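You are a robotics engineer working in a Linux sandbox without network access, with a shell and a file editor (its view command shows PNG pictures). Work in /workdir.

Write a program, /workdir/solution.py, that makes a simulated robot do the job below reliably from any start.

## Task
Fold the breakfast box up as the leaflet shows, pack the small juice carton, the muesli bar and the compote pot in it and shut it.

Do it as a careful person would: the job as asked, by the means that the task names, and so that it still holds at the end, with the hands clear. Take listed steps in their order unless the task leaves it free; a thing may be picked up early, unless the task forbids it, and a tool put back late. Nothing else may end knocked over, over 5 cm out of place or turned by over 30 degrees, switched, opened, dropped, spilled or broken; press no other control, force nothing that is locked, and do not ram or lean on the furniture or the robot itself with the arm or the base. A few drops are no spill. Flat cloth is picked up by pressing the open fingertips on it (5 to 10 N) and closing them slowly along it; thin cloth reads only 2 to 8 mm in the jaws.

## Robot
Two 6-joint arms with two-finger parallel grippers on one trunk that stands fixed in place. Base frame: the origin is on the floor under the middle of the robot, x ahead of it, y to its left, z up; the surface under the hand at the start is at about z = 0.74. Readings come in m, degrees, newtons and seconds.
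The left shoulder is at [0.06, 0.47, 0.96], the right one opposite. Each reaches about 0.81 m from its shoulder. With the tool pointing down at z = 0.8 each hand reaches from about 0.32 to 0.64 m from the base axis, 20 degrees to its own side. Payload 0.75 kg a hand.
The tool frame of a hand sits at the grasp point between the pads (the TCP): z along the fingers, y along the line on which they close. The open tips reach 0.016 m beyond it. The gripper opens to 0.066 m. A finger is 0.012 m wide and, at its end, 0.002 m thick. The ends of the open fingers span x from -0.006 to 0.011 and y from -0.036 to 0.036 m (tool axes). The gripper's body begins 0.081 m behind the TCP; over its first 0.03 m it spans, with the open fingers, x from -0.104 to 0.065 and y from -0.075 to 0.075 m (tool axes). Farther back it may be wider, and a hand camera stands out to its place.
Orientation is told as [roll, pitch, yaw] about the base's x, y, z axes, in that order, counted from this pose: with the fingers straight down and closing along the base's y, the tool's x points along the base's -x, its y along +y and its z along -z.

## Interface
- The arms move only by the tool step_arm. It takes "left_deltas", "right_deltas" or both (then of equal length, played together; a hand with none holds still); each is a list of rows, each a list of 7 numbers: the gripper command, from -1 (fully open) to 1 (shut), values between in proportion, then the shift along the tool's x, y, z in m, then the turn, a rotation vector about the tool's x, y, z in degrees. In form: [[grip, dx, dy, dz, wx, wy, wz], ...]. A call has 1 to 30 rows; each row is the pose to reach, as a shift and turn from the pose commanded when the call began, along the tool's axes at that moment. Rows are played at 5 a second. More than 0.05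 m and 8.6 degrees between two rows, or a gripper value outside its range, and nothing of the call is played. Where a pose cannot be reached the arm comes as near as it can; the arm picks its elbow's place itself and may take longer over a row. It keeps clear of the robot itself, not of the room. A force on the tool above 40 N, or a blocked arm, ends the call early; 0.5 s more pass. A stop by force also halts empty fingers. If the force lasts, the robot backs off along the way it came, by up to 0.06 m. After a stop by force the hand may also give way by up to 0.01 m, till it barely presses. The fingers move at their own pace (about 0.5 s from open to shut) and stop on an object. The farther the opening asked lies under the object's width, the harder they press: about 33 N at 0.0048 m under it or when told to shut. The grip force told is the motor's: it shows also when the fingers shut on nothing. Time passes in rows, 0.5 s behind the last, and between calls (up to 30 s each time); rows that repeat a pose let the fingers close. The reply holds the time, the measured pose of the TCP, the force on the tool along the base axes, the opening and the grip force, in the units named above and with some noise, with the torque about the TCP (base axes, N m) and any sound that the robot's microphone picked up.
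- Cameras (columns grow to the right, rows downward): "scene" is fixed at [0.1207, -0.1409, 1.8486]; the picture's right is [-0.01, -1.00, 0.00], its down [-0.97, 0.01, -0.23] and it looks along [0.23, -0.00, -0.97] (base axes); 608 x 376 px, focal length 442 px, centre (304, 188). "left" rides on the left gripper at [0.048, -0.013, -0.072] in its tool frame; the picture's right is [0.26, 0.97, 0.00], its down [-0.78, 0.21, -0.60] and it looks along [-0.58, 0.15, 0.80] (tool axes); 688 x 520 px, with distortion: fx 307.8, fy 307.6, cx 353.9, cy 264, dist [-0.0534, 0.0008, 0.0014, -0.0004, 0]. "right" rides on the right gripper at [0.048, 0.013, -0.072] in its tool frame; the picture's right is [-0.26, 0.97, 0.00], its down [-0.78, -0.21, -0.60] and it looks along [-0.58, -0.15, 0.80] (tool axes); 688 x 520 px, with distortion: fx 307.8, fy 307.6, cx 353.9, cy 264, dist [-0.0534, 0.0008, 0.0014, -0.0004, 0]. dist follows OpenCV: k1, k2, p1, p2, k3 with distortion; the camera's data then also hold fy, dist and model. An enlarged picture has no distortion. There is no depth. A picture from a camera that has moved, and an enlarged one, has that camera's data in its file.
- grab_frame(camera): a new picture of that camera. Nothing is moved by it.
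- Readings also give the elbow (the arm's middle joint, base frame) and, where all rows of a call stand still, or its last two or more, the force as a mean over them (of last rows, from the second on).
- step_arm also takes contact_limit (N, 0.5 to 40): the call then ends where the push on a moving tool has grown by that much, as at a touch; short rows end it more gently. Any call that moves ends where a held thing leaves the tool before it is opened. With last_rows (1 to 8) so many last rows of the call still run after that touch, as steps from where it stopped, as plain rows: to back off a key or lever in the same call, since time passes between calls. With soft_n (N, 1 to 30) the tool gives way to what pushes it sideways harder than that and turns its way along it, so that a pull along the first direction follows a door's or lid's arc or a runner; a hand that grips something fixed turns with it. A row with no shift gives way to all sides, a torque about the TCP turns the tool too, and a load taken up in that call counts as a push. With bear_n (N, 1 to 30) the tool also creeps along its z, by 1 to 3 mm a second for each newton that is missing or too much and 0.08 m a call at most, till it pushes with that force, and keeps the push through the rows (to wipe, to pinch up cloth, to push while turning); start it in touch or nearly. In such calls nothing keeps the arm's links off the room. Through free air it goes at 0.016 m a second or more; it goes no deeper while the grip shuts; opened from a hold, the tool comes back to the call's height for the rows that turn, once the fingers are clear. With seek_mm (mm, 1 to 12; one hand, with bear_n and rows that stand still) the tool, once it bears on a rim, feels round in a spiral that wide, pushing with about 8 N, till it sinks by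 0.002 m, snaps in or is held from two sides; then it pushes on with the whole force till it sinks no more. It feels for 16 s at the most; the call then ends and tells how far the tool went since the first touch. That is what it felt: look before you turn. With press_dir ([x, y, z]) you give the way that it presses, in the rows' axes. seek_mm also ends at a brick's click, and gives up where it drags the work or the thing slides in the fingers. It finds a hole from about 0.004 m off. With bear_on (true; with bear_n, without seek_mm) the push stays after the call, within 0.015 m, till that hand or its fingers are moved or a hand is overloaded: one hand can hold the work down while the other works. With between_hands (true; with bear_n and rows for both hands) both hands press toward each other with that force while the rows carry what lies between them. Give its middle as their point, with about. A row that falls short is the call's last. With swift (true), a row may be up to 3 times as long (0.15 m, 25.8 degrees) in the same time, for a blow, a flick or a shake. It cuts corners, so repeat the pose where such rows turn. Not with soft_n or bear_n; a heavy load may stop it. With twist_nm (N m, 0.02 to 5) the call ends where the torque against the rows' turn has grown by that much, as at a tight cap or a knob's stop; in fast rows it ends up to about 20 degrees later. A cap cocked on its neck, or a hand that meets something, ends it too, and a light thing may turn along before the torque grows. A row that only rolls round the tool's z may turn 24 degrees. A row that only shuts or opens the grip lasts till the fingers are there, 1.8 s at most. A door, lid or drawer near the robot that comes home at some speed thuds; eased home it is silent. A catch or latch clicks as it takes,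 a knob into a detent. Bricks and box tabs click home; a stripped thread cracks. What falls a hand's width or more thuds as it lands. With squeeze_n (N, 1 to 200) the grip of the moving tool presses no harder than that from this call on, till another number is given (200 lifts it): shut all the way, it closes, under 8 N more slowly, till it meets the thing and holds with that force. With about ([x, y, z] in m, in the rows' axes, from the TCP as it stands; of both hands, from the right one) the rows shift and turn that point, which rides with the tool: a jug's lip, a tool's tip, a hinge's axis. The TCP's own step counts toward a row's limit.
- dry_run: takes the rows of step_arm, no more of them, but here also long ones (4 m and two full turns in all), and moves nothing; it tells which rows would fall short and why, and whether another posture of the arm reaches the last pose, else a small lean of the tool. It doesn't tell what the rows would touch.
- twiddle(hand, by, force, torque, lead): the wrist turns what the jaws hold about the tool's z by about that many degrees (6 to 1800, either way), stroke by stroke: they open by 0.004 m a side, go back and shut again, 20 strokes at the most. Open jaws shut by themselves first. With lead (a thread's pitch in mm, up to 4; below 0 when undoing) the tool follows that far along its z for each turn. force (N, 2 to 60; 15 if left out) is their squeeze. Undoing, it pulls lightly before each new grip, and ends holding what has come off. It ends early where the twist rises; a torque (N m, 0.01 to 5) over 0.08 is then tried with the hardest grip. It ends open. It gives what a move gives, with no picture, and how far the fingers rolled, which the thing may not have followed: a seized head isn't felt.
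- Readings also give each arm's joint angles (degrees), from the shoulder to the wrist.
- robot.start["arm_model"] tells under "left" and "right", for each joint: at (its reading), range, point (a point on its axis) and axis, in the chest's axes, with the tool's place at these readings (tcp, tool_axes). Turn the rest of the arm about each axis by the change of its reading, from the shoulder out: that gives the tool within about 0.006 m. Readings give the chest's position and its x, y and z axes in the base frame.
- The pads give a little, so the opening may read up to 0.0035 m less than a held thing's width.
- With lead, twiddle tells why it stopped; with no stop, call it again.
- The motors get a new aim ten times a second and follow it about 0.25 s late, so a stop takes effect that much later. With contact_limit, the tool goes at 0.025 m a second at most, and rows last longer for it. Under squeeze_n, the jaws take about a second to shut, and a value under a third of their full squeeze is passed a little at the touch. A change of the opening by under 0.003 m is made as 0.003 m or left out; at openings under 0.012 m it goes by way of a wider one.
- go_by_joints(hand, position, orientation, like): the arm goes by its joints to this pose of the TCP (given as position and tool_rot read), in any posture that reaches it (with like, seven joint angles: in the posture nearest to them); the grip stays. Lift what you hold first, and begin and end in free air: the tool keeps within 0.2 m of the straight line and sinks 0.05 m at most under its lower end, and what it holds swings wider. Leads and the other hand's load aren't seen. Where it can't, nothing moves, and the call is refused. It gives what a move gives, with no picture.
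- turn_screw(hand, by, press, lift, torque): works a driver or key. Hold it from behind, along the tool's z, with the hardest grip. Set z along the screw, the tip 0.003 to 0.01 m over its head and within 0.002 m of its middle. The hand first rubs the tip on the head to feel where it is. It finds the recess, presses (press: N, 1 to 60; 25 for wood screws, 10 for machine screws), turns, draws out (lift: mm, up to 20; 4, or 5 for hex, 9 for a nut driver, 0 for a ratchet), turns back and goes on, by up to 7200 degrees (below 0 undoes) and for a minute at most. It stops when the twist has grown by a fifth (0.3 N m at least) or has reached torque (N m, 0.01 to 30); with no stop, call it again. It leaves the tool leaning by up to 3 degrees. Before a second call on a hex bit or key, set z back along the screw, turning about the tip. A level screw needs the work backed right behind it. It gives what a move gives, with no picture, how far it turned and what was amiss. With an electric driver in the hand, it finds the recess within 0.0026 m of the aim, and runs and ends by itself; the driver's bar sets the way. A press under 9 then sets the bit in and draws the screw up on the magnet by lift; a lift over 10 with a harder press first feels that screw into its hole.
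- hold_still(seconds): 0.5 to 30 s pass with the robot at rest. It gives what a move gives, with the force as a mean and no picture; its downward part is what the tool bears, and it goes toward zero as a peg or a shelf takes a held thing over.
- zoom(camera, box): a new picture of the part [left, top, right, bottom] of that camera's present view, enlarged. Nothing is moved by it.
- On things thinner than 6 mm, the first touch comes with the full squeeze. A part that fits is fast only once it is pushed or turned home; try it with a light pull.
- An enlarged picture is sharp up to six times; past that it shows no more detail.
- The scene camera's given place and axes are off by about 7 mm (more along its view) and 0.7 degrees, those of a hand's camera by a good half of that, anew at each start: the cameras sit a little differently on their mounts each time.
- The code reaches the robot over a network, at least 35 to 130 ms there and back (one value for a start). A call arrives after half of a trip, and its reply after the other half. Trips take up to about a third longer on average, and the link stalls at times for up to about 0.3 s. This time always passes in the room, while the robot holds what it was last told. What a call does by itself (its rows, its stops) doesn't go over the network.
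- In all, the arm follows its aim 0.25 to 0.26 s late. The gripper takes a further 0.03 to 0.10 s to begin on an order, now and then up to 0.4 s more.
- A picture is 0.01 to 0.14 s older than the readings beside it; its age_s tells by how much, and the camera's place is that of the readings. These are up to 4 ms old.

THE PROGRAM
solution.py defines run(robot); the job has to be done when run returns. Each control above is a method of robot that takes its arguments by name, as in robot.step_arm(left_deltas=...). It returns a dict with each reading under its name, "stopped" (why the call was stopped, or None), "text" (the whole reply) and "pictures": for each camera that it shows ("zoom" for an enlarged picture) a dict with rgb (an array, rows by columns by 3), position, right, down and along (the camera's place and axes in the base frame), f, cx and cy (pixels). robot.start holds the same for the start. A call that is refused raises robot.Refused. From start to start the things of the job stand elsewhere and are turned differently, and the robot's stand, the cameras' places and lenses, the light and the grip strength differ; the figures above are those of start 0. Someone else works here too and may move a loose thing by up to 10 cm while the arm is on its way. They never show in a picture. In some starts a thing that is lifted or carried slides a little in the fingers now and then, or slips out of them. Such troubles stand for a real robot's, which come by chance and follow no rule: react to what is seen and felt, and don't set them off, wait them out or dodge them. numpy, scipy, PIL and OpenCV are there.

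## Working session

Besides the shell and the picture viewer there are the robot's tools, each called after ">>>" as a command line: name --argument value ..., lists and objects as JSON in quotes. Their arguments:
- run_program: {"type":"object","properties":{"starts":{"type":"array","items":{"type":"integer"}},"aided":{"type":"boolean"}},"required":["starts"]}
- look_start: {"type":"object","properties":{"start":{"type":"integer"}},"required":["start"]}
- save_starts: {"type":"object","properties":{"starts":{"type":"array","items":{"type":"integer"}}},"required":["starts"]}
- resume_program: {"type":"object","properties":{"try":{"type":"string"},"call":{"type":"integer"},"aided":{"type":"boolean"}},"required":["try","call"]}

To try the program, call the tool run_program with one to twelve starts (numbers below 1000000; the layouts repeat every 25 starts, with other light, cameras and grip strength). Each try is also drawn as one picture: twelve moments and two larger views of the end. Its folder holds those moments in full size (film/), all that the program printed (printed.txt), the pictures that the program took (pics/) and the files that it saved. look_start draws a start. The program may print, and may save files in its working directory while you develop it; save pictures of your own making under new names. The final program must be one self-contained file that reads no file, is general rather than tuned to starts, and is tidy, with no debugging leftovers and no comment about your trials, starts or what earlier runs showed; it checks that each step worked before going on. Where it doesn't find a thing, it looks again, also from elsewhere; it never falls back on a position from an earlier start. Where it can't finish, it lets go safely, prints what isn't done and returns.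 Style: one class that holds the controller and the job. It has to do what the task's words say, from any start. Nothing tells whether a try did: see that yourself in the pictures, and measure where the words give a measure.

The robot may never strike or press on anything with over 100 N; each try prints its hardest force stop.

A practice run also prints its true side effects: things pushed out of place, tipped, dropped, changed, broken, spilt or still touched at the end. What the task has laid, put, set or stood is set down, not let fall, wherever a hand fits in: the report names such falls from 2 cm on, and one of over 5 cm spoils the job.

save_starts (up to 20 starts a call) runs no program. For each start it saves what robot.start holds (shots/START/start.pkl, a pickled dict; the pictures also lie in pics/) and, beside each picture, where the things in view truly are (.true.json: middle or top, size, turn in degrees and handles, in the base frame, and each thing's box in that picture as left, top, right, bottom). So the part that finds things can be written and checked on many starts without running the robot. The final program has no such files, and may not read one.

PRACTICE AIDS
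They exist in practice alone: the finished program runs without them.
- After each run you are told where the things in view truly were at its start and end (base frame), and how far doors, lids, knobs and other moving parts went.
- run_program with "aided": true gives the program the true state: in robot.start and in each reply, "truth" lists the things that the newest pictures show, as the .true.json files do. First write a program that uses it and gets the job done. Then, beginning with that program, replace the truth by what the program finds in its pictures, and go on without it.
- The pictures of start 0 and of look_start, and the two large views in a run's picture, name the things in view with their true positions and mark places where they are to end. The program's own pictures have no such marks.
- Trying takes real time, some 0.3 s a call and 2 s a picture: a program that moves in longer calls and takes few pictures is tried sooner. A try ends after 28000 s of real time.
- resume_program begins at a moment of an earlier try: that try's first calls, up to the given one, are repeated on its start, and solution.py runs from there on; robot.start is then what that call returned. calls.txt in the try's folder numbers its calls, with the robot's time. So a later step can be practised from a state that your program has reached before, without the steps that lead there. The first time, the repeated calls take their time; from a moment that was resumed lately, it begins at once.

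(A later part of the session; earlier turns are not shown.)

>>> run_program --starts '[26,27,29,30,31,33,34,35,36,38,40,41]' --aided true

```text
start 26: the program ran to its end; ended at 593 s after 356 calls; force stops 0; side effects: takeaway front is still touched; picture: runs/076_start26/film.png
truly, at the start (base frame, m): breakfast box middle [0.264, -0.081, 0.741], turned -113.0 degrees; small juice carton middle [0.453, -0.298, 0.758], turned 171.0 degrees; breakfast box inside top [0.268, -0.082, 0.742], turned -113.0 degrees; muesli bar middle [0.465, 0.386, 0.749], turned 132.0 degrees; compote pot middle [0.597, -0.319, 0.757], turned 18.0 degrees; breakfast box right lid wing middle [0.38, -0.258, 0.741], turned to -0.0 degrees (shut 90.0, open 0.0); breakfast box right back ear middle [0.293, -0.233, 0.741], turned to 0.0 degrees (shut 90.0, open 0.0); breakfast box lid middle [0.424, -0.148, 0.741], turned to -0.0 degrees (shut 90.0, open 0.0); breakfast box back wall middle [0.345, -0.114, 0.741], turned to -0.0 degrees (shut 90.0, open 0.0); breakfast box left outer wall middle [0.316, 0.044, 0.741], turned to -0.0 degrees (shut 90.0, open 0.0); breakfast box left wall top middle [0.328, 0.073, 0.741], turned to -0.0 degrees (shut 90.0, open 0.0); breakfast box left front ear middle [0.235, 0.072, 0.741], turned to -0.0 degrees (shut 90.0, open 0.0); breakfast box left inner wall middle [0.34, 0.101, 0.741], turned to -0.0 degrees (shut 90.0, open 0.0); breakfast box right outer wall middle [0.212, -0.205, 0.741], turned to 0.0 degrees (shut 90.0, open 0.0); breakfast box right wall top middle [0.2, -0.234, 0.741], turned to 0.0 degrees (shut 90.0, open 0.0); breakfast box tuck flap middle [0.501, -0.18, 0.741], turned to 0.0 degrees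 (shut 90.0, open 0.0)
truly, at the end (base frame, m): breakfast box middle [0.383, 0.001, 0.741], turned -90.0 degrees; small juice carton middle [0.454, -0.48, 0.756], turned 179.0 degrees; breakfast box inside top [0.387, 0.001, 0.742], turned -90.0 degrees; muesli bar middle [0.335, 0.419, 0.749], turned 180.0 degrees; compote pot middle [0.333, -0.48, 0.757], turned 2.0 degrees; breakfast box front wall middle [0.324, 0.001, 0.77], turned to 89.8 degrees (shut 90.0, open 0.0); breakfast box left front ear middle [0.35, 0.104, 0.769], turned to 89.5 degrees (shut 90.0, open 0.0); breakfast box left inner wall middle [0.383, 0.102, 0.771], turned to 90.7 degrees (shut 90.0, open 0.0); breakfast box left wall top middle [0.383, 0.104, 0.799], turned to 89.3 degrees (shut 90.0, open 0.0); breakfast box left outer wall middle [0.383, 0.107, 0.77], turned to 89.6 degrees (shut 90.0, open 0.0); breakfast box back wall middle [0.441, 0.001, 0.77], turned to 89.8 degrees (shut 90.0, open 0.0); breakfast box right lid wing middle [0.441, -0.119, 0.858], turned to 0.2 degrees (shut 90.0, open 0.0); breakfast box lid middle [0.441, 0.001, 0.856], turned to 0.9 degrees (shut 90.0, open 0.0); breakfast box left lid wing middle [0.44, 0.12, 0.858], turned to 1.4 degrees (shut 90.0, open 0.0); breakfast box right inner wall middle [0.383, -0.101, 0.771], turned to 90.5 degrees (shut 90.0, open 0.0); breakfast box right wall top middle [0.383, -0.103, 0.799], turned to 89.8 degrees (shut 90.0, open 0.0)
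truly, parts that move: breakfast box right lid wing turns from 90 (shut) to 0 (open) degrees: -0 at the start, -0 to 0.2 on the way, 0.2 at the end; breakfast box right back ear turns from 90 (shut) to 0 (open) degrees: 0 at the start, -30.9 to 163.7 on the way, 89.5 at the end; breakfast box lid turns from 90 (shut) to 0 (open) degrees: -0 at the start, -5.5 to 5.1 on the way, 0.9 at the end; breakfast box back wall turns from 90 (shut) to 0 (open) degrees: -0 at the start, -0 to 149.4 on the way, 89.8 at the end; breakfast box left outer wall turns from 90 (shut) to 0 (open) degrees: -0 at the start, -0 to 90.7 on the way, 89.6 at the end; breakfast box left wall top turns from 90 (shut) to 0 (open) degrees: -0 at the start, -0 to 103.4 on the way, 89.3 at the end; breakfast box left front ear turns from 90 (shut) to 0 (open) degrees: -0 at the start, -16.4 to 162.2 on the way, 89.5 at the end; breakfast box left inner wall turns from 90 (shut) to 0 (open) degrees: -0 at the start, -0.1 to 102.7 on the way, 90.7 at the end
Not done: bend the tuck flap, bend the lid's wings, set the

start 27: the program ran to its end; ended at 592 s after 376 calls; force stops 0; side effects: none; picture: runs/076_start27/film.png
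truly, at the start (base frame, m): breakfast box middle [0.319, 0.108, 0.741], turned -57.0 degrees; small juice carton middle [0.495, -0.397, 0.756], turned 71.0 degrees; breakfast box inside top [0.323, 0.111, 0.742], turned -57.0 degrees; muesli bar middle [0.488, 0.377, 0.75], turned -97.0 degrees; compote pot middle [0.537, -0.214, 0.757], turned 0.0 degrees; breakfast box back wall middle [0.393, 0.156, 0.741], turned to -0.0 degrees (shut 90.0, open 0.0); breakfast box left outer wall middle [0.246, 0.222, 0.741], turned to 0.0 degrees (shut 90.0, open 0.0); breakfast box left back ear middle [0.322, 0.264, 0.741], turned to 0.0 degrees (shut 90.0, open 0.0); breakfast box right front ear middle [0.317, -0.047, 0.741], turned to -0.0 degrees (shut 90.0, open 0.0); breakfast box front wall middle [0.246, 0.061, 0.741], turned to 0.0 degrees (shut 90.0, open 0.0); breakfast box left wall top middle [0.229, 0.248, 0.741], turned to -0.0 degrees (shut 90.0, open 0.0); breakfast box left front ear middle [0.177, 0.17, 0.741], turned to -0.0 degrees (shut 90.0, open 0.0); breakfast box left inner wall middle [0.213, 0.274, 0.741], turned to 0.0 degrees (shut 90.0, open 0.0); breakfast box right inner wall middle [0.426, -0.057, 0.741], turned to -0.0 degrees (shut 90.0, open 0.0); breakfast box lid middle [0.466, 0.203, 0.741], turned to -0.0 degrees (shut 90.0, open 0.0); breakfast box right wall top middle [0.41, -0.031, 0.741], turned to -0.0 degrees (shut 90.0, open 0.0)
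truly, at the end (base frame, m): breakfast box middle [0.397, 0.002, 0.741], turned -89.0 degrees; small juice carton middle [0.336, -0.48, 0.756], turned 1.0 degrees; breakfast box inside top [0.401, 0.002, 0.742], turned -89.0 degrees; muesli bar middle [0.331, 0.423, 0.749], turned -178.0 degrees; compote pot middle [0.468, -0.482, 0.757], turned -27.0 degrees; breakfast box tuck flap middle [0.452, 0.003, 0.94], turned to -0.0 degrees (shut 90.0, open 0.0); breakfast box left lid wing middle [0.45, 0.123, 0.858], turned to 1.4 degrees (shut 90.0, open 0.0); breakfast box left wall top middle [0.395, 0.106, 0.799], turned to 89.8 degrees (shut 90.0, open 0.0); breakfast box lid middle [0.454, 0.004, 0.856], turned to 0.7 degrees (shut 90.0, open 0.0); breakfast box left front ear middle [0.362, 0.105, 0.768], turned to 89.5 degrees (shut 90.0, open 0.0); breakfast box left outer wall middle [0.395, 0.108, 0.77], turned to 89.6 degrees (shut 90.0, open 0.0); breakfast box left inner wall middle [0.395, 0.103, 0.771], turned to 90.3 degrees (shut 90.0, open 0.0); breakfast box left back ear middle [0.427, 0.106, 0.768], turned to 89.5 degrees (shut 90.0, open 0.0); breakfast box right lid wing middle [0.457, -0.116, 0.858], turned to 0.1 degrees (shut 90.0, open 0.0); breakfast box front wall middle [0.339, 0.001, 0.77], turned to 90.0 degrees (shut 90.0, open 0.0); breakfast box back wall middle [0.456, 0.004, 0.77], turned to 90.7 degrees (shut 90.0, open 0.0)
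truly, parts that move: breakfast box back wall turns from 90 (shut) to 0 (open) degrees: -0 at the start, -0 to 149.1 on the way, 90.7 at the end; breakfast box left outer wall turns from 90 (shut) to 0 (open) degrees: 0 at the start, 0 to 90.9 on the way, 89.6 at the end; breakfast box left back ear turns from 90 (shut) to 0 (open) degrees: 0 at the start, -19.3 to 161.2 on the way, 89.5 at the end; breakfast box right front ear turns from 90 (shut) to 0 (open) degrees: -0 at the start, -28.6 to 156.6 on the way, 89.5 at the end; breakfast box front wall turns from 90 (shut) to 0 (open) degrees: 0 at the start, 0 to 148.7 on the way, 90 at the end; breakfast box left wall top turns from 90 (shut) to 0 (open) degrees: -0 at the start, -0 to 103 on the way, 89.8 at the end; breakfast box left front ear turns from 90 (shut) to 0 (open) degrees: -0 at the start, -19.2 to 160.9 on the way, 89.5 at the end; breakfast box left inner wall turns from 90 (shut) to 0 (open) degrees: 0 at the start, 0 to 106.4 on the way, 90.3 at the end

start 29: the program ran to its end; ended at 567 s after 342 calls; force stops 0; side effects: tk compote on the floor; picture: runs/076_start29/film.png
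truly, at the start (base frame, m): breakfast box middle [0.335, 0.022, 0.741], turned -89.0 degrees; small juice carton middle [0.486, -0.244, 0.756], turned 17.0 degrees; breakfast box inside top [0.339, 0.023, 0.742], turned -89.0 degrees; muesli bar middle [0.469, 0.465, 0.749], turned 146.0 degrees; compote pot middle [0.57, -0.087, 0.759], turned -17.0 degrees; breakfast box right outer wall middle [0.337, -0.112, 0.741], turned to 0.0 degrees (shut 90.0, open 0.0); breakfast box right wall top middle [0.337, -0.144, 0.741], turned to -0.0 degrees (shut 90.0, open 0.0); breakfast box right inner wall middle [0.338, -0.175, 0.741], turned to -0.0 degrees (shut 90.0, open 0.0); breakfast box right front ear middle [0.251, -0.108, 0.741], turned to 0.0 degrees (shut 90.0, open 0.0); breakfast box right back ear middle [0.423, -0.105, 0.741], turned to 0.0 degrees (shut 90.0, open 0.0); breakfast box left outer wall middle [0.333, 0.157, 0.741], turned to -0.0 degrees (shut 90.0, open 0.0); breakfast box left wall top middle [0.332, 0.189, 0.741], turned to -0.0 degrees (shut 90.0, open 0.0); breakfast box left inner wall middle [0.332, 0.22, 0.741], turned to -0.0 degrees (shut 90.0, open 0.0); breakfast box left front ear middle [0.247, 0.15, 0.741], turned to -0.0 degrees (shut 90.0, open 0.0); breakfast box left back ear middle [0.419, 0.153, 0.741], turned to -0.0 degrees (shut 90.0, open 0.0); breakfast box front wall middle [0.248, 0.021, 0.741], turned to -0.0 degrees (shut 90.0, open 0.0)
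truly, at the end (base frame, m): breakfast box middle [0.394, 0.001, 0.741], turned -90.0 degrees; small juice carton middle [0.331, -0.482, 0.756], turned 0.0 degrees; breakfast box inside top [0.398, 0.001, 0.742], turned -90.0 degrees; muesli bar middle [0.469, 0.465, 0.749], turned 146.0 degrees; compote pot middle [0.464, -0.595, 0.017], turned -16.0 degrees; breakfast box left lid wing middle [0.45, 0.121, 0.858], turned to 1.4 degrees (shut 90.0, open 0.0); breakfast box tuck flap middle [0.449, 0.001, 0.94], turned to 0.0 degrees (shut 90.0, open 0.0); breakfast box left wall top middle [0.394, 0.105, 0.799], turned to 88.8 degrees (shut 90.0, open 0.0); breakfast box lid middle [0.451, 0.001, 0.856], turned to 0.8 degrees (shut 90.0, open 0.0); breakfast box left front ear middle [0.361, 0.105, 0.769], turned to 89.5 degrees (shut 90.0, open 0.0); breakfast box left inner wall middle [0.394, 0.103, 0.771], turned to 91.4 degrees (shut 90.0, open 0.0); breakfast box left outer wall middle [0.394, 0.107, 0.77], turned to 89.6 degrees (shut 90.0, open 0.0); breakfast box left back ear middle [0.427, 0.105, 0.768], turned to 89.5 degrees (shut 90.0, open 0.0); breakfast box front wall middle [0.336, 0.001, 0.77], turned to 89.6 degrees (shut 90.0, open 0.0); breakfast box back wall middle [0.453, 0.001, 0.77], turned to 90.7 degrees (shut 90.0, open 0.0); breakfast box right wall top middle [0.394, -0.102, 0.799], turned to 89.3 degrees (shut 90.0, open 0.0)
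truly, parts that move: breakfast box right outer wall turns from 90 (shut) to 0 (open) degrees: 0 at the start, 0 to 90.4 on the way, 89.6 at the end; breakfast box right wall top turns from 90 (shut) to 0 (open) degrees: -0 at the start, -0 to 102.9 on the way, 89.3 at the end; breakfast box right inner wall turns from 90 (shut) to 0 (open) degrees: -0 at the start, -0 to 107.9 on the way, 91 at the end; breakfast box right front ear turns from 90 (shut) to 0 (open) degrees: 0 at the start, -31.6 to 164.9 on the way, 89.5 at the end; breakfast box right back ear turns from 90 (shut) to 0 (open) degrees: 0 at the start, -30.1 to 164.4 on the way, 89.5 at the end; breakfast box left outer wall turns from 90 (shut) to 0 (open) degrees: -0 at the start, -0 to 90.9 on the way, 89.6 at the end; breakfast box left wall top turns from 90 (shut) to 0 (open) degrees: -0 at the start, -0 to 103.4 on the way, 88.8 at the end; breakfast box left inner wall turns from 90 (shut) to 0 (open) degrees: -0 at the start, -0 to 107.7 on the way, 91.4 at the end

start 30: the program ran to its end; ended at 604 s after 400 calls; force stops 0; side effects: none; picture: runs/076_start30/film.png
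truly, at the start (base frame, m): breakfast box middle [0.3, 0.032, 0.741], turned -90.0 degrees; small juice carton middle [0.351, -0.252, 0.756], turned -28.0 degrees; breakfast box inside top [0.304, 0.032, 0.742], turned -90.0 degrees; muesli bar middle [0.462, 0.355, 0.749], turned -30.0 degrees; compote pot middle [0.572, -0.231, 0.757], turned -72.0 degrees; breakfast box right back ear middle [0.386, -0.097, 0.741], turned to 0.0 degrees (shut 90.0, open 0.0); breakfast box right inner wall middle [0.3, -0.165, 0.741], turned to 0.0 degrees (shut 90.0, open 0.0); breakfast box right wall top middle [0.3, -0.134, 0.741], turned to 0.0 degrees (shut 90.0, open 0.0); breakfast box right outer wall middle [0.3, -0.103, 0.741], turned to 0.0 degrees (shut 90.0, open 0.0); breakfast box right lid wing middle [0.476, -0.088, 0.741], turned to 0.0 degrees (shut 90.0, open 0.0); breakfast box left outer wall middle [0.3, 0.167, 0.741], turned to 0.0 degrees (shut 90.0, open 0.0); breakfast box left wall top middle [0.3, 0.198, 0.741], turned to 0.0 degrees (shut 90.0, open 0.0); breakfast box left back ear middle [0.386, 0.161, 0.741], turned to 0.0 degrees (shut 90.0, open 0.0); breakfast box right front ear middle [0.214, -0.097, 0.741], turned to -0.0 degrees (shut 90.0, open 0.0); breakfast box left inner wall middle [0.3, 0.229, 0.741], turned to 0.0 degrees (shut 90.0, open 0.0); breakfast box left front ear middle [0.214, 0.161, 0.741], turned to -0.0 degrees (shut 90.0, open 0.0)
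truly, at the end (base frame, m): breakfast box middle [0.397, 0.001, 0.741], turned -90.0 degrees; small juice carton middle [0.332, -0.483, 0.756], turned 0.0 degrees; breakfast box inside top [0.401, 0.001, 0.742], turned -90.0 degrees; muesli bar middle [0.342, 0.42, 0.749], turned -1.0 degrees; compote pot middle [0.46, -0.483, 0.757], turned -98.0 degrees; breakfast box left lid wing middle [0.453, 0.12, 0.858], turned to 1.4 degrees (shut 90.0, open 0.0); breakfast box tuck flap middle [0.451, 0.001, 0.94], turned to 0.0 degrees (shut 90.0, open 0.0); breakfast box left wall top middle [0.398, 0.105, 0.799], turned to 89.5 degrees (shut 90.0, open 0.0); breakfast box left front ear middle [0.365, 0.105, 0.768], turned to 89.5 degrees (shut 90.0, open 0.0); breakfast box lid middle [0.454, 0.001, 0.856], turned to 0.9 degrees (shut 90.0, open 0.0); breakfast box left outer wall middle [0.398, 0.107, 0.77], turned to 89.6 degrees (shut 90.0, open 0.0); breakfast box left inner wall middle [0.398, 0.102, 0.771], turned to 90.7 degrees (shut 90.0, open 0.0); breakfast box left back ear middle [0.43, 0.105, 0.768], turned to 89.5 degrees (shut 90.0, open 0.0); breakfast box front wall middle [0.339, 0.001, 0.77], turned to 90.0 degrees (shut 90.0, open 0.0); breakfast box back wall middle [0.456, 0.001, 0.77], turned to 90.7 degrees (shut 90.0, open 0.0); breakfast box right wall top middle [0.397, -0.103, 0.799], turned to 88.0 degrees (shut 90.0, open 0.0)
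truly, parts that move: breakfast box right back ear turns from 90 (shut) to 0 (open) degrees: 0 at the start, -30.9 to 163.6 on the way, 89.5 at the end; breakfast box right inner wall turns from 90 (shut) to 0 (open) degrees: 0 at the start, 0 to 104.7 on the way, 92.4 at the end; breakfast box right wall top turns from 90 (shut) to 0 (open) degrees: 0 at the start, 0 to 102.9 on the way, 88 at the end; breakfast box right outer wall turns from 90 (shut) to 0 (open) degrees: 0 at the start, 0 to 90.5 on the way, 89.6 at the end; breakfast box right lid wing turns from 90 (shut) to 0 (open) degrees: 0 at the start, 0 to 0.1 on the way, 0 at the end; breakfast box left outer wall turns from 90 (shut) to 0 (open) degrees: 0 at the start, 0 to 90.9 on the way, 89.6 at the end; breakfast box left wall top turns from 90 (shut) to 0 (open) degrees: 0 at the start, 0 to 101.7 on the way, 89.5 at the end; breakfast box left back ear turns from 90 (shut) to 0 (open) degrees: 0 at the start, -18.2 to 159.1 on the way, 89.5 at the end

start 31: the program ran to its end; ended at 149 s after 110 calls; force stops 0; side effects: tk compote is still touched; picture: runs/076_start31/film.png
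truly, at the start (base frame, m): breakfast box middle [0.354, -0.154, 0.741], turned -63.0 degrees; small juice carton middle [0.335, -0.385, 0.756], turned 165.0 degrees; breakfast box inside top [0.358, -0.152, 0.742], turned -63.0 degrees; muesli bar middle [0.554, 0.322, 0.749], turned -81.0 degrees; compote pot middle [0.743, -0.317, 0.757], turned 107.0 degrees; breakfast box left back ear middle [0.373, 0.0, 0.741], turned to 0.0 degrees (shut 90.0, open 0.0); breakfast box left wall top middle [0.28, -0.005, 0.741], turned to 0.0 degrees (shut 90.0, open 0.0); breakfast box left inner wall middle [0.266, 0.022, 0.741], turned to 0.0 degrees (shut 90.0, open 0.0); breakfast box left outer wall middle [0.294, -0.033, 0.741], turned to 0.0 degrees (shut 90.0, open 0.0); breakfast box left lid wing middle [0.458, 0.031, 0.741], turned to 0.0 degrees (shut 90.0, open 0.0); breakfast box right inner wall middle [0.442, -0.33, 0.741], turned to 0.0 degrees (shut 90.0, open 0.0); breakfast box right wall top middle [0.428, -0.303, 0.741], turned to 0.0 degrees (shut 90.0, open 0.0); breakfast box left front ear middle [0.22, -0.077, 0.741], turned to -0.0 degrees (shut 90.0, open 0.0); breakfast box back wall middle [0.433, -0.115, 0.741], turned to -0.0 degrees (shut 90.0, open 0.0); breakfast box right outer wall middle [0.414, -0.275, 0.741], turned to 0.0 degrees (shut 90.0, open 0.0); breakfast box right front ear middle [0.335, -0.308, 0.741], turned to -0.0 degrees (shut 90.0, open 0.0)
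truly, at the end (base frame, m): breakfast box middle [0.354, -0.154, 0.741], turned -63.0 degrees; small juice carton middle [0.333, -0.478, 0.756], turned -180.0 degrees; breakfast box inside top [0.358, -0.152, 0.742], turned -63.0 degrees; muesli bar middle [0.554, 0.322, 0.749], turned -81.0 degrees; compote pot middle [0.326, -0.481, 1.271], turned 107.0 degrees
truly, parts that move: breakfast box left back ear turns from 90 (shut) to 0 (open) degrees: 0 at the start, 0 to 0 on the way, 0 at the end; breakfast box left wall top turns from 90 (shut) to 0 (open) degrees: 0 at the start, 0 to 0 on the way, 0 at the end; breakfast box left inner wall turns from 90 (shut) to 0 (open) degrees: 0 at the start, 0 to 0 on the way, 0 at the end; breakfast box left outer wall turns from 90 (shut) to 0 (open) degrees: 0 at the start, 0 to 0 on the way, 0 at the end; breakfast box left lid wing turns from 90 (shut) to 0 (open) degrees: 0 at the start, 0 to 0 on the way, 0 at the end; breakfast box right inner wall turns from 90 (shut) to 0 (open) degrees: 0 at the start, 0 to 0 on the way, 0 at the end; breakfast box right wall top turns from 90 (shut) to 0 (open) degrees: 0 at the start, 0 to 0 on the way, 0 at the end; breakfast box left front ear turns from 90 (shut) to 0 (open) degrees: -0 at the start, -0 to -0 on the way, -0 at the end
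Not done: move the goods aside, lay the flat box straight, f

start 33: the program ran to its end; ended at 594 s after 366 calls; force stops 0; side effects: takeaway front is still touched; picture: runs/076_start33/film.png
truly, at the start (base frame, m): breakfast box middle [0.269, -0.105, 0.741], turned -74.0 degrees; small juice carton middle [0.612, -0.299, 0.756], turned 104.0 degrees; breakfast box inside top [0.272, -0.104, 0.742], turned -74.0 degrees; muesli bar middle [0.388, 0.269, 0.749], turned -109.0 degrees; compote pot middle [0.403, -0.304, 0.758], turned -133.0 degrees; breakfast box left back ear middle [0.316, 0.042, 0.741], turned to 0.0 degrees (shut 90.0, open 0.0); breakfast box left lid wing middle [0.406, 0.057, 0.741], turned to 0.0 degrees (shut 90.0, open 0.0); breakfast box right inner wall middle [0.322, -0.295, 0.741], turned to -0.0 degrees (shut 90.0, open 0.0); breakfast box back wall middle [0.353, -0.082, 0.741], turned to 0.0 degrees (shut 90.0, open 0.0); breakfast box lid middle [0.436, -0.058, 0.741], turned to 0.0 degrees (shut 90.0, open 0.0); breakfast box left outer wall middle [0.232, 0.025, 0.741], turned to 0.0 degrees (shut 90.0, open 0.0); breakfast box right wall top middle [0.314, -0.266, 0.741], turned to -0.0 degrees (shut 90.0, open 0.0); breakfast box left wall top middle [0.224, 0.055, 0.741], turned to -0.0 degrees (shut 90.0, open 0.0); breakfast box left inner wall middle [0.215, 0.084, 0.741], turned to -0.0 degrees (shut 90.0, open 0.0); breakfast box right outer wall middle [0.305, -0.235, 0.741], turned to -0.0 degrees (shut 90.0, open 0.0); breakfast box right back ear middle [0.386, -0.207, 0.741], turned to 0.0 degrees (shut 90.0, open 0.0)
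truly, at the end (base frame, m): breakfast box middle [0.392, 0.003, 0.741], turned -89.0 degrees; small juice carton middle [0.461, -0.48, 0.756], turned 0.0 degrees; breakfast box inside top [0.396, 0.003, 0.742], turned -89.0 degrees; muesli bar middle [0.334, 0.422, 0.749], turned 180.0 degrees; compote pot middle [0.33, -0.479, 0.757], turned -159.0 degrees; breakfast box front wall middle [0.333, 0.002, 0.77], turned to 89.9 degrees (shut 90.0, open 0.0); breakfast box left front ear middle [0.358, 0.106, 0.769], turned to 89.5 degrees (shut 90.0, open 0.0); breakfast box left inner wall middle [0.391, 0.104, 0.771], turned to 91.8 degrees (shut 90.0, open 0.0); breakfast box left wall top middle [0.391, 0.107, 0.799], turned to 88.3 degrees (shut 90.0, open 0.0); breakfast box left outer wall middle [0.391, 0.109, 0.77], turned to 89.6 degrees (shut 90.0, open 0.0); breakfast box back wall middle [0.451, 0.004, 0.77], turned to 89.4 degrees (shut 90.0, open 0.0); breakfast box right lid wing middle [0.452, -0.116, 0.858], turned to 0.1 degrees (shut 90.0, open 0.0); breakfast box lid middle [0.451, 0.004, 0.856], turned to 0.8 degrees (shut 90.0, open 0.0); breakfast box left lid wing middle [0.449, 0.123, 0.858], turned to 1.4 degrees (shut 90.0, open 0.0); breakfast box right wall top middle [0.393, -0.101, 0.799], turned to 89.4 degrees (shut 90.0, open 0.0); breakfast box right outer wall middle [0.393, -0.103, 0.77], turned to 89.6 degrees (shut 90.0, open 0.0)
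truly, parts that move: breakfast box left back ear turns from 90 (shut) to 0 (open) degrees: 0 at the start, -17.1 to 160.1 on the way, 89.5 at the end; breakfast box left lid wing turns from 90 (shut) to 0 (open) degrees: 0 at the start, 0 to 8.2 on the way, 1.4 at the end; breakfast box right inner wall turns from 90 (shut) to 0 (open) degrees: -0 at the start, -0 to 101.6 on the way, 91 at the end; breakfast box back wall turns from 90 (shut) to 0 (open) degrees: 0 at the start, 0 to 148.5 on the way, 89.4 at the end; breakfast box lid turns from 90 (shut) to 0 (open) degrees: 0 at the start, -3.9 to 4.8 on the way, 0.8 at the end; breakfast box left outer wall turns from 90 (shut) to 0 (open) degrees: 0 at the start, 0 to 90.8 on the way, 89.6 at the end; breakfast box right wall top turns from 90 (shut) to 0 (open) degrees: -0 at the start, -0 to 103.7 on the way, 89.4 at the end; breakfast box left wall top turns from 90 (shut) to 0 (open) degrees: -0 at the start, -0 to 101.4 on the way, 88.3 at the end
Not done: bend the tuck flap, bend the lid's wings, set the

start 34: the program ran to its end; ended at 694 s after 416 calls; force stops 2, the hardest at 48 N; side effects: none; picture: runs/076_start34/film.png
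truly, at the start (base frame, m): breakfast box middle [0.387, -0.212, 0.741], turned -123.0 degrees; small juice carton middle [0.415, -0.454, 0.758], turned 42.0 degrees; breakfast box inside top [0.39, -0.214, 0.742], turned -123.0 degrees; muesli bar middle [0.445, 0.283, 0.749], turned 50.0 degrees; compote pot middle [0.567, -0.319, 0.759], turned -83.0 degrees; breakfast box left front ear middle [0.385, -0.057, 0.741], turned to -0.0 degrees (shut 90.0, open 0.0); breakfast box front wall middle [0.313, -0.164, 0.741], turned to 0.0 degrees (shut 90.0, open 0.0); breakfast box left outer wall middle [0.46, -0.099, 0.741], turned to -0.0 degrees (shut 90.0, open 0.0); breakfast box left wall top middle [0.477, -0.072, 0.741], turned to 0.0 degrees (shut 90.0, open 0.0); breakfast box left inner wall middle [0.494, -0.047, 0.741], turned to 0.0 degrees (shut 90.0, open 0.0); breakfast box right back ear middle [0.388, -0.367, 0.741], turned to 0.0 degrees (shut 90.0, open 0.0); breakfast box right front ear middle [0.244, -0.273, 0.741], turned to -0.0 degrees (shut 90.0, open 0.0); breakfast box right lid wing middle [0.469, -0.408, 0.741], turned to -0.0 degrees (shut 90.0, open 0.0); breakfast box right inner wall middle [0.279, -0.377, 0.741], turned to 0.0 degrees (shut 90.0, open 0.0); breakfast box right wall top middle [0.296, -0.351, 0.741], turned to 0.0 degrees (shut 90.0, open 0.0); breakfast box left back ear middle [0.529, -0.15, 0.741], turned to 0.0 degrees (shut 90.0, open 0.0)
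truly, at the end (base frame, m): breakfast box middle [0.394, 0.001, 0.741], turned -90.0 degrees; small juice carton middle [0.335, -0.587, 0.756], turned 0.0 degrees; breakfast box inside top [0.398, 0.001, 0.742], turned -90.0 degrees; muesli bar middle [0.33, 0.42, 0.749], turned 0.0 degrees; compote pot middle [0.461, -0.586, 0.757], turned -99.0 degrees; breakfast box tuck flap middle [0.449, 0.001, 0.94], turned to 0.0 degrees (shut 90.0, open 0.0); breakfast box left lid wing middle [0.45, 0.12, 0.858], turned to 1.4 degrees (shut 90.0, open 0.0); breakfast box left wall top middle [0.394, 0.105, 0.799], turned to 89.9 degrees (shut 90.0, open 0.0); breakfast box lid middle [0.451, 0.001, 0.856], turned to 0.8 degrees (shut 90.0, open 0.0); breakfast box left front ear middle [0.361, 0.105, 0.768], turned to 89.5 degrees (shut 90.0, open 0.0); breakfast box left outer wall middle [0.394, 0.107, 0.77], turned to 89.6 degrees (shut 90.0, open 0.0); breakfast box left inner wall middle [0.394, 0.102, 0.771], turned to 90.2 degrees (shut 90.0, open 0.0); breakfast box left back ear middle [0.426, 0.105, 0.768], turned to 89.5 degrees (shut 90.0, open 0.0); breakfast box right lid wing middle [0.451, -0.118, 0.858], turned to 0.0 degrees (shut 90.0, open 0.0); breakfast box front wall middle [0.336, 0.001, 0.77], turned to 89.9 degrees (shut 90.0, open 0.0); breakfast box back wall middle [0.452, 0.001, 0.77], turned to 90.7 degrees (shut 90.0, open 0.0)
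truly, parts that move: breakfast box left front ear turns from 90 (shut) to 0 (open) degrees: -0 at the start, -17 to 163.5 on the way, 89.5 at the end; breakfast box front wall turns from 90 (shut) to 0 (open) degrees: 0 at the start, 0 to 148.4 on the way, 89.9 at the end; breakfast box left outer wall turns from 90 (shut) to 0 (open) degrees: -0 at the start, -0 to 90.9 on the way, 89.6 at the end; breakfast box left wall top turns from 90 (shut) to 0 (open) degrees: 0 at the start, -0.1 to 103.6 on the way, 89.9 at the end; breakfast box left inner wall turns from 90 (shut) to 0 (open) degrees: 0 at the start, 0 to 105.3 on the way, 90.2 at the end; breakfast box right back ear turns from 90 (shut) to 0 (open) degrees: 0 at the start, -29.3 to 165.9 on the way, 89.5 at the end; breakfast box right front ear turns from 90 (shut) to 0 (open) degrees: -0 at the start, -31.3 to 160.4 on the way, 89.5 at the end; breakfast box right lid wing turns from 90 (shut) to 0 (open) degrees: -0 at the start, -0 to 0.2 on the way, 0 at the end

start 35: the program ran to its end; ended at 646 s after 398 calls; force stops 0; side effects: tk juice on the floor; tk juice was dropped, not set down; picture: runs/076_start35/film.png
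truly, at the start (base frame, m): breakfast box middle [0.277, 0.073, 0.741], turned -76.0 degrees; small juice carton middle [0.581, -0.081, 0.756], turned -20.0 degrees; breakfast box inside top [0.281, 0.074, 0.742], turned -76.0 degrees; muesli bar middle [0.334, 0.385, 0.749], turned -160.0 degrees; compote pot middle [0.58, -0.272, 0.757], turned -10.0 degrees; breakfast box left lid wing middle [0.418, 0.231, 0.741], turned to 0.0 degrees (shut 90.0, open 0.0); breakfast box left back ear middle [0.329, 0.219, 0.741], turned to 0.0 degrees (shut 90.0, open 0.0); breakfast box lid middle [0.445, 0.115, 0.741], turned to -0.0 degrees (shut 90.0, open 0.0); breakfast box back wall middle [0.362, 0.094, 0.741], turned to -0.0 degrees (shut 90.0, open 0.0); breakfast box left outer wall middle [0.244, 0.204, 0.741], turned to 0.0 degrees (shut 90.0, open 0.0); breakfast box left wall top middle [0.236, 0.234, 0.741], turned to 0.0 degrees (shut 90.0, open 0.0); breakfast box tuck flap middle [0.526, 0.136, 0.741], turned to -0.0 degrees (shut 90.0, open 0.0); breakfast box left inner wall middle [0.229, 0.264, 0.741], turned to 0.0 degrees (shut 90.0, open 0.0); breakfast box right lid wing middle [0.476, 0.0, 0.741], turned to 0.0 degrees (shut 90.0, open 0.0); breakfast box right back ear middle [0.391, -0.031, 0.741], turned to 0.0 degrees (shut 90.0, open 0.0); breakfast box front wall middle [0.192, 0.052, 0.741], turned to 0.0 degrees (shut 90.0, open 0.0)
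truly, at the end (base frame, m): breakfast box middle [0.391, 0.0, 0.741], turned -89.0 degrees; breakfast box inside top [0.395, 0.0, 0.742], turned -89.0 degrees; muesli bar middle [0.332, 0.418, 0.749], turned 180.0 degrees; compote pot middle [0.324, -0.481, 0.757], turned -31.0 degrees; breakfast box tuck flap middle [0.449, 0.001, 0.94], turned to -0.0 degrees (shut 90.0, open 0.0); breakfast box left lid wing middle [0.448, 0.12, 0.858], turned to 1.4 degrees (shut 90.0, open 0.0); breakfast box left wall top middle [0.39, 0.104, 0.799], turned to 88.4 degrees (shut 90.0, open 0.0); breakfast box lid middle [0.45, 0.001, 0.856], turned to 0.7 degrees (shut 90.0, open 0.0); breakfast box left front ear middle [0.357, 0.103, 0.768], turned to 89.5 degrees (shut 90.0, open 0.0); breakfast box left outer wall middle [0.39, 0.106, 0.77], turned to 89.6 degrees (shut 90.0, open 0.0); breakfast box left inner wall middle [0.39, 0.102, 0.771], turned to 91.7 degrees (shut 90.0, open 0.0); breakfast box left back ear middle [0.422, 0.104, 0.769], turned to 89.5 degrees (shut 90.0, open 0.0); breakfast box front wall middle [0.332, 0.0, 0.77], turned to 89.9 degrees (shut 90.0, open 0.0); breakfast box right lid wing middle [0.451, -0.118, 0.858], turned to 0.2 degrees (shut 90.0, open 0.0); breakfast box back wall middle [0.449, 0.001, 0.77], turned to 89.5 degrees (shut 90.0, open 0.0); breakfast box right wall top middle [0.392, -0.103, 0.799], turned to 89.4 degrees (shut 90.0, open 0.0)
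truly, parts that move: breakfast box left lid wing turns from 90 (shut) to 0 (open) degrees: 0 at the start, 0 to 8.3 on the way, 1.4 at the end; breakfast box left back ear turns from 90 (shut) to 0 (open) degrees: 0 at the start, -17.5 to 160.9 on the way, 89.5 at the end; breakfast box lid turns from 90 (shut) to 0 (open) degrees: -0 at the start, -5.5 to 4.8 on the way, 0.7 at the end; breakfast box back wall turns from 90 (shut) to 0 (open) degrees: -0 at the start, -0 to 148.8 on the way, 89.5 at the end; breakfast box left outer wall turns from 90 (shut) to 0 (open) degrees: 0 at the start, 0 to 90.8 on the way, 89.6 at the end; breakfast box left wall top turns from 90 (shut) to 0 (open) degrees: 0 at the start, 0 to 103.5 on the way, 88.4 at the end; breakfast box tuck flap turns from 90 (shut) to 0 (open) degrees: -0 at the start, -0 to -0 on the way, -0 at the end; breakfast box left inner wall turns from 90 (shut) to 0 (open) degrees: 0 at the start, 0 to 106.7 on the way, 91.7 at the end

start 36: the program ran to its end; ended at 574 s after 364 calls; force stops 0; side effects: takeaway front is still touched; picture: runs/076_start36/film.png
truly, at the start (base frame, m): breakfast box middle [0.369, 0.012, 0.741], turned -58.0 degrees; small juice carton middle [0.333, -0.324, 0.756], turned -178.0 degrees; breakfast box inside top [0.372, 0.014, 0.742], turned -58.0 degrees; muesli bar middle [0.46, 0.474, 0.749], turned -7.0 degrees; compote pot middle [0.57, -0.23, 0.757], turned -2.0 degrees; breakfast box left back ear middle [0.373, 0.167, 0.741], turned to 0.0 degrees (shut 90.0, open 0.0); breakfast box left lid wing middle [0.454, 0.206, 0.741], turned to 0.0 degrees (shut 90.0, open 0.0); breakfast box left outer wall middle [0.297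, 0.126, 0.741], turned to 0.0 degrees (shut 90.0, open 0.0); breakfast box left wall top middle [0.28, 0.153, 0.741], turned to 0.0 degrees (shut 90.0, open 0.0); breakfast box left inner wall middle [0.264, 0.179, 0.741], turned to 0.0 degrees (shut 90.0, open 0.0); breakfast box back wall middle [0.443, 0.058, 0.741], turned to -0.0 degrees (shut 90.0, open 0.0); breakfast box lid middle [0.516, 0.104, 0.741], turned to -0.0 degrees (shut 90.0, open 0.0); breakfast box left front ear middle [0.227, 0.076, 0.741], turned to -0.0 degrees (shut 90.0, open 0.0); breakfast box right front ear middle [0.365, -0.143, 0.741], turned to -0.0 degrees (shut 90.0, open 0.0); breakfast box tuck flap middle [0.587, 0.149, 0.741], turned to -0.0 degrees (shut 90.0, open 0.0); breakfast box front wall middle [0.295, -0.035, 0.741], turned to 0.0 degrees (shut 90.0, open 0.0)
truly, at the end (base frame, m): breakfast box middle [0.397, 0.002, 0.741], turned -89.0 degrees; small juice carton middle [0.332, -0.479, 0.756], turned -179.0 degrees; breakfast box inside top [0.401, 0.002, 0.742], turned -89.0 degrees; muesli bar middle [0.46, 0.474, 0.749], turned -7.0 degrees; compote pot middle [0.466, -0.481, 0.757], turned -24.0 degrees; breakfast box front wall middle [0.338, 0.001, 0.77], turned to 89.4 degrees (shut 90.0, open 0.0); breakfast box left inner wall middle [0.396, 0.103, 0.771], turned to 91.3 degrees (shut 90.0, open 0.0); breakfast box left wall top middle [0.396, 0.106, 0.799], turned to 88.8 degrees (shut 90.0, open 0.0); breakfast box left outer wall middle [0.396, 0.108, 0.77], turned to 89.6 degrees (shut 90.0, open 0.0); breakfast box right lid wing middle [0.457, -0.117, 0.858], turned to 0.1 degrees (shut 90.0, open 0.0); breakfast box back wall middle [0.455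, 0.003, 0.77], turned to 89.4 degrees (shut 90.0, open 0.0); breakfast box lid middle [0.456, 0.003, 0.856], turned to 0.4 degrees (shut 90.0, open 0.0); breakfast box left lid wing middle [0.454, 0.122, 0.858], turned to 1.4 degrees (shut 90.0, open 0.0); breakfast box right inner wall middle [0.398, -0.099, 0.77], turned to 90.2 degrees (shut 90.0, open 0.0); breakfast box right wall top middle [0.398, -0.102, 0.799], turned to 90.2 degrees (shut 90.0, open 0.0); breakfast box right outer wall middle [0.398, -0.104, 0.77], turned to 89.6 degrees (shut 90.0, open 0.0)
truly, parts that move: breakfast box left back ear turns from 90 (shut) to 0 (open) degrees: 0 at the start, -18.5 to 160.5 on the way, 89.5 at the end; breakfast box left lid wing turns from 90 (shut) to 0 (open) degrees: 0 at the start, 0 to 8.2 on the way, 1.4 at the end; breakfast box left outer wall turns from 90 (shut) to 0 (open) degrees: 0 at the start, 0 to 90.9 on the way, 89.6 at the end; breakfast box left wall top turns from 90 (shut) to 0 (open) degrees: 0 at the start, 0 to 103.1 on the way, 88.8 at the end; breakfast box left inner wall turns from 90 (shut) to 0 (open) degrees: 0 at the start, 0 to 106.9 on the way, 91.3 at the end; breakfast box back wall turns from 90 (shut) to 0 (open) degrees: -0 at the start, -0 to 148.7 on the way, 89.4 at the end; breakfast box lid turns from 90 (shut) to 0 (open) degrees: -0 at the start, -5.5 to 4.7 on the way, 0.4 at the end; breakfast box left front ear turns from 90 (shut) to 0 (open) degrees: -0 at the start, -18.4 to 161.3 on the way, 89.5 at the end
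Not done: bend the tuck flap, bend the lid's wings, set the

start 38: the program ran to its end; ended at 579 s after 352 calls; force stops 0; side effects: takeaway front is still touched; picture: runs/076_start38/film.png
truly, at the start (base frame, m): breakfast box middle [0.252, -0.005, 0.741], turned -120.0 degrees; small juice carton middle [0.6, -0.286, 0.756], turned -121.0 degrees; breakfast box inside top [0.255, -0.007, 0.742], turned -120.0 degrees; muesli bar middle [0.463, 0.339, 0.749], turned 82.0 degrees; compote pot middle [0.464, -0.227, 0.759], turned 115.0 degrees; breakfast box left wall top middle [0.336, 0.139, 0.741], turned to -0.0 degrees (shut 90.0, open 0.0); breakfast box left outer wall middle [0.32, 0.112, 0.741], turned to -0.0 degrees (shut 90.0, open 0.0); breakfast box left inner wall middle [0.351, 0.165, 0.741], turned to -0.0 degrees (shut 90.0, open 0.0); breakfast box left front ear middle [0.243, 0.15, 0.741], turned to -0.0 degrees (shut 90.0, open 0.0); breakfast box left back ear middle [0.391, 0.063, 0.741], turned to -0.0 degrees (shut 90.0, open 0.0); breakfast box right lid wing middle [0.343, -0.197, 0.741], turned to 0.0 degrees (shut 90.0, open 0.0); breakfast box right back ear middle [0.261, -0.16, 0.741], turned to 0.0 degrees (shut 90.0, open 0.0); breakfast box front wall middle [0.177, 0.039, 0.741], turned to 0.0 degrees (shut 90.0, open 0.0); breakfast box back wall middle [0.327, -0.049, 0.741], turned to -0.0 degrees (shut 90.0, open 0.0); breakfast box lid middle [0.402, -0.093, 0.741], turned to 0.0 degrees (shut 90.0, open 0.0); breakfast box left lid wing middle [0.464, 0.009, 0.741], turned to -0.0 degrees (shut 90.0, open 0.0)
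truly, at the end (base frame, m): breakfast box middle [0.392, 0.0, 0.741], turned -89.0 degrees; small juice carton middle [0.327, -0.48, 0.756], turned -180.0 degrees; breakfast box inside top [0.396, 0.0, 0.742], turned -89.0 degrees; muesli bar middle [0.328, 0.419, 0.749], turned 0.0 degrees; compote pot middle [0.458, -0.477, 0.757], turned 75.0 degrees; breakfast box front wall middle [0.333, -0.001, 0.77], turned to 89.9 degrees (shut 90.0, open 0.0); breakfast box left inner wall middle [0.39, 0.101, 0.77], turned to 90.1 degrees (shut 90.0, open 0.0); breakfast box left wall top middle [0.39, 0.103, 0.799], turned to 90.0 degrees (shut 90.0, open 0.0); breakfast box left outer wall middle [0.39, 0.106, 0.77], turned to 89.6 degrees (shut 90.0, open 0.0); breakfast box right lid wing middle [0.452, -0.119, 0.858], turned to 0.1 degrees (shut 90.0, open 0.0); breakfast box back wall middle [0.45, 0.0, 0.77], turned to 89.6 degrees (shut 90.0, open 0.0); breakfast box lid middle [0.45, 0.0, 0.856], turned to 0.7 degrees (shut 90.0, open 0.0); breakfast box left lid wing middle [0.448, 0.12, 0.858], turned to 1.4 degrees (shut 90.0, open 0.0); breakfast box right inner wall middle [0.393, -0.102, 0.771], turned to 91.9 degrees (shut 90.0, open 0.0); breakfast box right wall top middle [0.393, -0.104, 0.799], turned to 88.4 degrees (shut 90.0, open 0.0); breakfast box right outer wall middle [0.393, -0.106, 0.77], turned to 89.6 degrees (shut 90.0, open 0.0)
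truly, parts that move: breakfast box left wall top turns from 90 (shut) to 0 (open) degrees: -0 at the start, -0 to 103.5 on the way, 90 at the end; breakfast box left outer wall turns from 90 (shut) to 0 (open) degrees: -0 at the start, -0 to 90.8 on the way, 89.6 at the end; breakfast box left inner wall turns from 90 (shut) to 0 (open) degrees: -0 at the start, -0 to 104.3 on the way, 90.1 at the end; breakfast box left front ear turns from 90 (shut) to 0 (open) degrees: -0 at the start, -17.5 to 159.5 on the way, 89.5 at the end; breakfast box left back ear turns from 90 (shut) to 0 (open) degrees: -0 at the start, -17.2 to 161.1 on the way, 89.5 at the end; breakfast box right lid wing turns from 90 (shut) to 0 (open) degrees: 0 at the start, 0 to 0.1 on the way, 0.1 at the end; breakfast box right back ear turns from 90 (shut) to 0 (open) degrees: 0 at the start, -29.9 to 163.6 on the way, 89.5 at the end; breakfast box front wall turns from 90 (shut) to 0 (open) degrees: 0 at the start, 0 to 148.9 on the way, 89.9 at the end
Not done: bend the tuck flap, bend the lid's wings, set the

start 40: the program ran to its end; ended at 575 s after 354 calls; force stops 0; side effects: takeaway front is still touched; picture: runs/076_start40/film.png
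truly, at the start (base frame, m): breakfast box middle [0.339, -0.068, 0.741], turned -60.0 degrees; small juice carton middle [0.495, -0.282, 0.758], turned 179.0 degrees; breakfast box inside top [0.342, -0.066, 0.742], turned -60.0 degrees; muesli bar middle [0.54, 0.161, 0.751], turned 47.0 degrees; compote pot middle [0.528, -0.396, 0.757], turned -110.0 degrees; breakfast box right front ear middle [0.329, -0.223, 0.741], turned to -0.0 degrees (shut 90.0, open 0.0); breakfast box right inner wall middle [0.437, -0.239, 0.741], turned to -0.0 degrees (shut 90.0, open 0.0); breakfast box right wall top middle [0.422, -0.212, 0.741], turned to -0.0 degrees (shut 90.0, open 0.0); breakfast box right outer wall middle [0.406, -0.185, 0.741], turned to -0.0 degrees (shut 90.0, open 0.0); breakfast box left outer wall middle [0.271, 0.049, 0.741], turned to 0.0 degrees (shut 90.0, open 0.0); breakfast box left wall top middle [0.255, 0.076, 0.741], turned to -0.0 degrees (shut 90.0, open 0.0); breakfast box left inner wall middle [0.24, 0.102, 0.741], turned to -0.0 degrees (shut 90.0, open 0.0); breakfast box left back ear middle [0.348, 0.087, 0.741], turned to 0.0 degrees (shut 90.0, open 0.0); breakfast box left front ear middle [0.2, 0.001, 0.741], turned to 0.0 degrees (shut 90.0, open 0.0); breakfast box right back ear middle [0.478, -0.137, 0.741], turned to -0.0 degrees (shut 90.0, open 0.0); breakfast box back wall middle [0.415, -0.024, 0.741], turned to -0.0 degrees (shut 90.0, open 0.0)
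truly, at the end (base frame, m): breakfast box middle [0.395, 0.008, 0.741], turned -89.0 degrees; small juice carton middle [0.47, -0.472, 0.756], turned -179.0 degrees; breakfast box inside top [0.399, 0.008, 0.742], turned -89.0 degrees; muesli bar middle [0.326, 0.425, 0.749], turned 0.0 degrees; compote pot middle [0.34, -0.473, 0.757], turned -118.0 degrees; breakfast box front wall middle [0.336, 0.006, 0.77], turned to 89.9 degrees (shut 90.0, open 0.0); breakfast box left front ear middle [0.36, 0.111, 0.769], turned to 89.5 degrees (shut 90.0, open 0.0); breakfast box left inner wall middle [0.393, 0.109, 0.771], turned to 92.2 degrees (shut 90.0, open 0.0); breakfast box left wall top middle [0.393, 0.111, 0.799], turned to 87.9 degrees (shut 90.0, open 0.0); breakfast box left outer wall middle [0.393, 0.114, 0.77], turned to 89.6 degrees (shut 90.0, open 0.0); breakfast box right lid wing middle [0.456, -0.111, 0.858], turned to 0.2 degrees (shut 90.0, open 0.0); breakfast box back wall middle [0.454, 0.009, 0.77], turned to 89.4 degrees (shut 90.0, open 0.0); breakfast box lid middle [0.454, 0.009, 0.856], turned to 1.1 degrees (shut 90.0, open 0.0); breakfast box left lid wing middle [0.451, 0.128, 0.858], turned to 1.4 degrees (shut 90.0, open 0.0); breakfast box right wall top middle [0.397, -0.096, 0.799], turned to 89.5 degrees (shut 90.0, open 0.0); breakfast box right outer wall middle [0.397, -0.098, 0.77], turned to 89.6 degrees (shut 90.0, open 0.0)
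truly, parts that move: breakfast box right front ear turns from 90 (shut) to 0 (open) degrees: -0 at the start, -30.8 to 159 on the way, 89.5 at the end; breakfast box right inner wall turns from 90 (shut) to 0 (open) degrees: -0 at the start, -0 to 102.6 on the way, 90.8 at the end; breakfast box right wall top turns from 90 (shut) to 0 (open) degrees: -0 at the start, -0 to 103.7 on the way, 89.5 at the end; breakfast box right outer wall turns from 90 (shut) to 0 (open) degrees: -0 at the start, -0 to 90.5 on the way, 89.6 at the end; breakfast box left outer wall turns from 90 (shut) to 0 (open) degrees: 0 at the start, 0 to 90.8 on the way, 89.6 at the end; breakfast box left wall top turns from 90 (shut) to 0 (open) degrees: -0 at the start, -0 to 103.5 on the way, 87.9 at the end; breakfast box left inner wall turns from 90 (shut) to 0 (open) degrees: -0 at the start, -0 to 107 on the way, 92.2 at the end; breakfast box left back ear turns from 90 (shut) to 0 (open) degrees: 0 at the start, -17.4 to 160.3 on the way, 89.5 at the end
Not done: bend the tuck flap, bend the lid's wings, set the

start 41: the program ran to its end; ended at 582 s after 375 calls; force stops 0; side effects: none; picture: runs/076_start41/film.png
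truly, at the start (base frame, m): breakfast box middle [0.296, -0.071, 0.741], turned -130.0 degrees; small juice carton middle [0.354, -0.313, 0.758], turned 31.0 degrees; breakfast box inside top [0.299, -0.074, 0.742], turned -130.0 degrees; muesli bar middle [0.561, 0.36, 0.749], turned 50.0 degrees; compote pot middle [0.479, -0.376, 0.757], turned -147.0 degrees; breakfast box left front ear middle [0.313, 0.083, 0.741], turned to -0.0 degrees (shut 90.0, open 0.0); breakfast box left outer wall middle [0.382, 0.032, 0.741], turned to -0.0 degrees (shut 90.0, open 0.0); breakfast box left wall top middle [0.402, 0.056, 0.741], turned to -0.0 degrees (shut 90.0, open 0.0); breakfast box left inner wall middle [0.422, 0.08, 0.741], turned to -0.0 degrees (shut 90.0, open 0.0); breakfast box left back ear middle [0.444, -0.027, 0.741], turned to -0.0 degrees (shut 90.0, open 0.0); breakfast box front wall middle [0.229, -0.015, 0.741], turned to 0.0 degrees (shut 90.0, open 0.0); breakfast box right lid wing middle [0.354, -0.276, 0.741], turned to -0.0 degrees (shut 90.0, open 0.0); breakfast box right back ear middle [0.278, -0.226, 0.741], turned to 0.0 degrees (shut 90.0, open 0.0); breakfast box lid middle [0.429, -0.183, 0.741], turned to -0.0 degrees (shut 90.0, open 0.0); breakfast box back wall middle [0.363, -0.128, 0.741], turned to 0.0 degrees (shut 90.0, open 0.0); breakfast box tuck flap middle [0.493, -0.237, 0.741], turned to 0.0 degrees (shut 90.0, open 0.0)
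truly, at the end (base frame, m): breakfast box middle [0.39, 0.0, 0.741], turned -90.0 degrees; small juice carton middle [0.453, -0.483, 0.756], turned 0.0 degrees; breakfast box inside top [0.394, 0.0, 0.742], turned -90.0 degrees; muesli bar middle [0.329, 0.421, 0.749], turned -1.0 degrees; compote pot middle [0.325, -0.483, 0.757], turned -160.0 degrees; breakfast box tuck flap middle [0.449, 0.0, 0.94], turned to 0.0 degrees (shut 90.0, open 0.0); breakfast box left lid wing middle [0.449, 0.119, 0.858], turned to 1.4 degrees (shut 90.0, open 0.0); breakfast box left wall top middle [0.39, 0.104, 0.799], turned to 88.6 degrees (shut 90.0, open 0.0); breakfast box lid middle [0.449, 0.0, 0.856], turned to 0.7 degrees (shut 90.0, open 0.0); breakfast box left front ear middle [0.358, 0.104, 0.768], turned to 89.5 degrees (shut 90.0, open 0.0); breakfast box left outer wall middle [0.39, 0.106, 0.77], turned to 89.6 degrees (shut 90.0, open 0.0); breakfast box left inner wall middle [0.39, 0.101, 0.771], turned to 91.6 degrees (shut 90.0, open 0.0); breakfast box left back ear middle [0.423, 0.104, 0.769], turned to 89.5 degrees (shut 90.0, open 0.0); breakfast box right lid wing middle [0.449, -0.119, 0.858], turned to 0.2 degrees (shut 90.0, open 0.0); breakfast box front wall middle [0.332, 0.0, 0.77], turned to 90.0 degrees (shut 90.0, open 0.0); breakfast box back wall middle [0.449, 0.0, 0.77], turned to 89.3 degrees (shut 90.0, open 0.0)
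truly, parts that move: breakfast box left front ear turns from 90 (shut) to 0 (open) degrees: -0 at the start, -15.3 to 162.8 on the way, 89.5 at the end; breakfast box left outer wall turns from 90 (shut) to 0 (open) degrees: -0 at the start, -0 to 90.7 on the way, 89.6 at the end; breakfast box left wall top turns from 90 (shut) to 0 (open) degrees: -0 at the start, -0 to 103.3 on the way, 88.6 at the end; breakfast box left inner wall turns from 90 (shut) to 0 (open) degrees: -0 at the start, -0 to 105.6 on the way, 91.6 at the end; breakfast box left back ear turns from 90 (shut) to 0 (open) degrees: -0 at the start, -17.9 to 160.4 on the way, 89.5 at the end; breakfast box front wall turns from 90 (shut) to 0 (open) degrees: 0 at the start, 0 to 147.1 on the way, 90 at the end; breakfast box right lid wing turns from 90 (shut) to 0 (open) degrees: -0 at the start, -0 to 0.2 on the way, 0.2 at the end; breakfast box right back ear turns from 90 (shut) to 0 (open) degrees: 0 at the start, -29.9 to 163.6 on the way, 89.5 at the end
```

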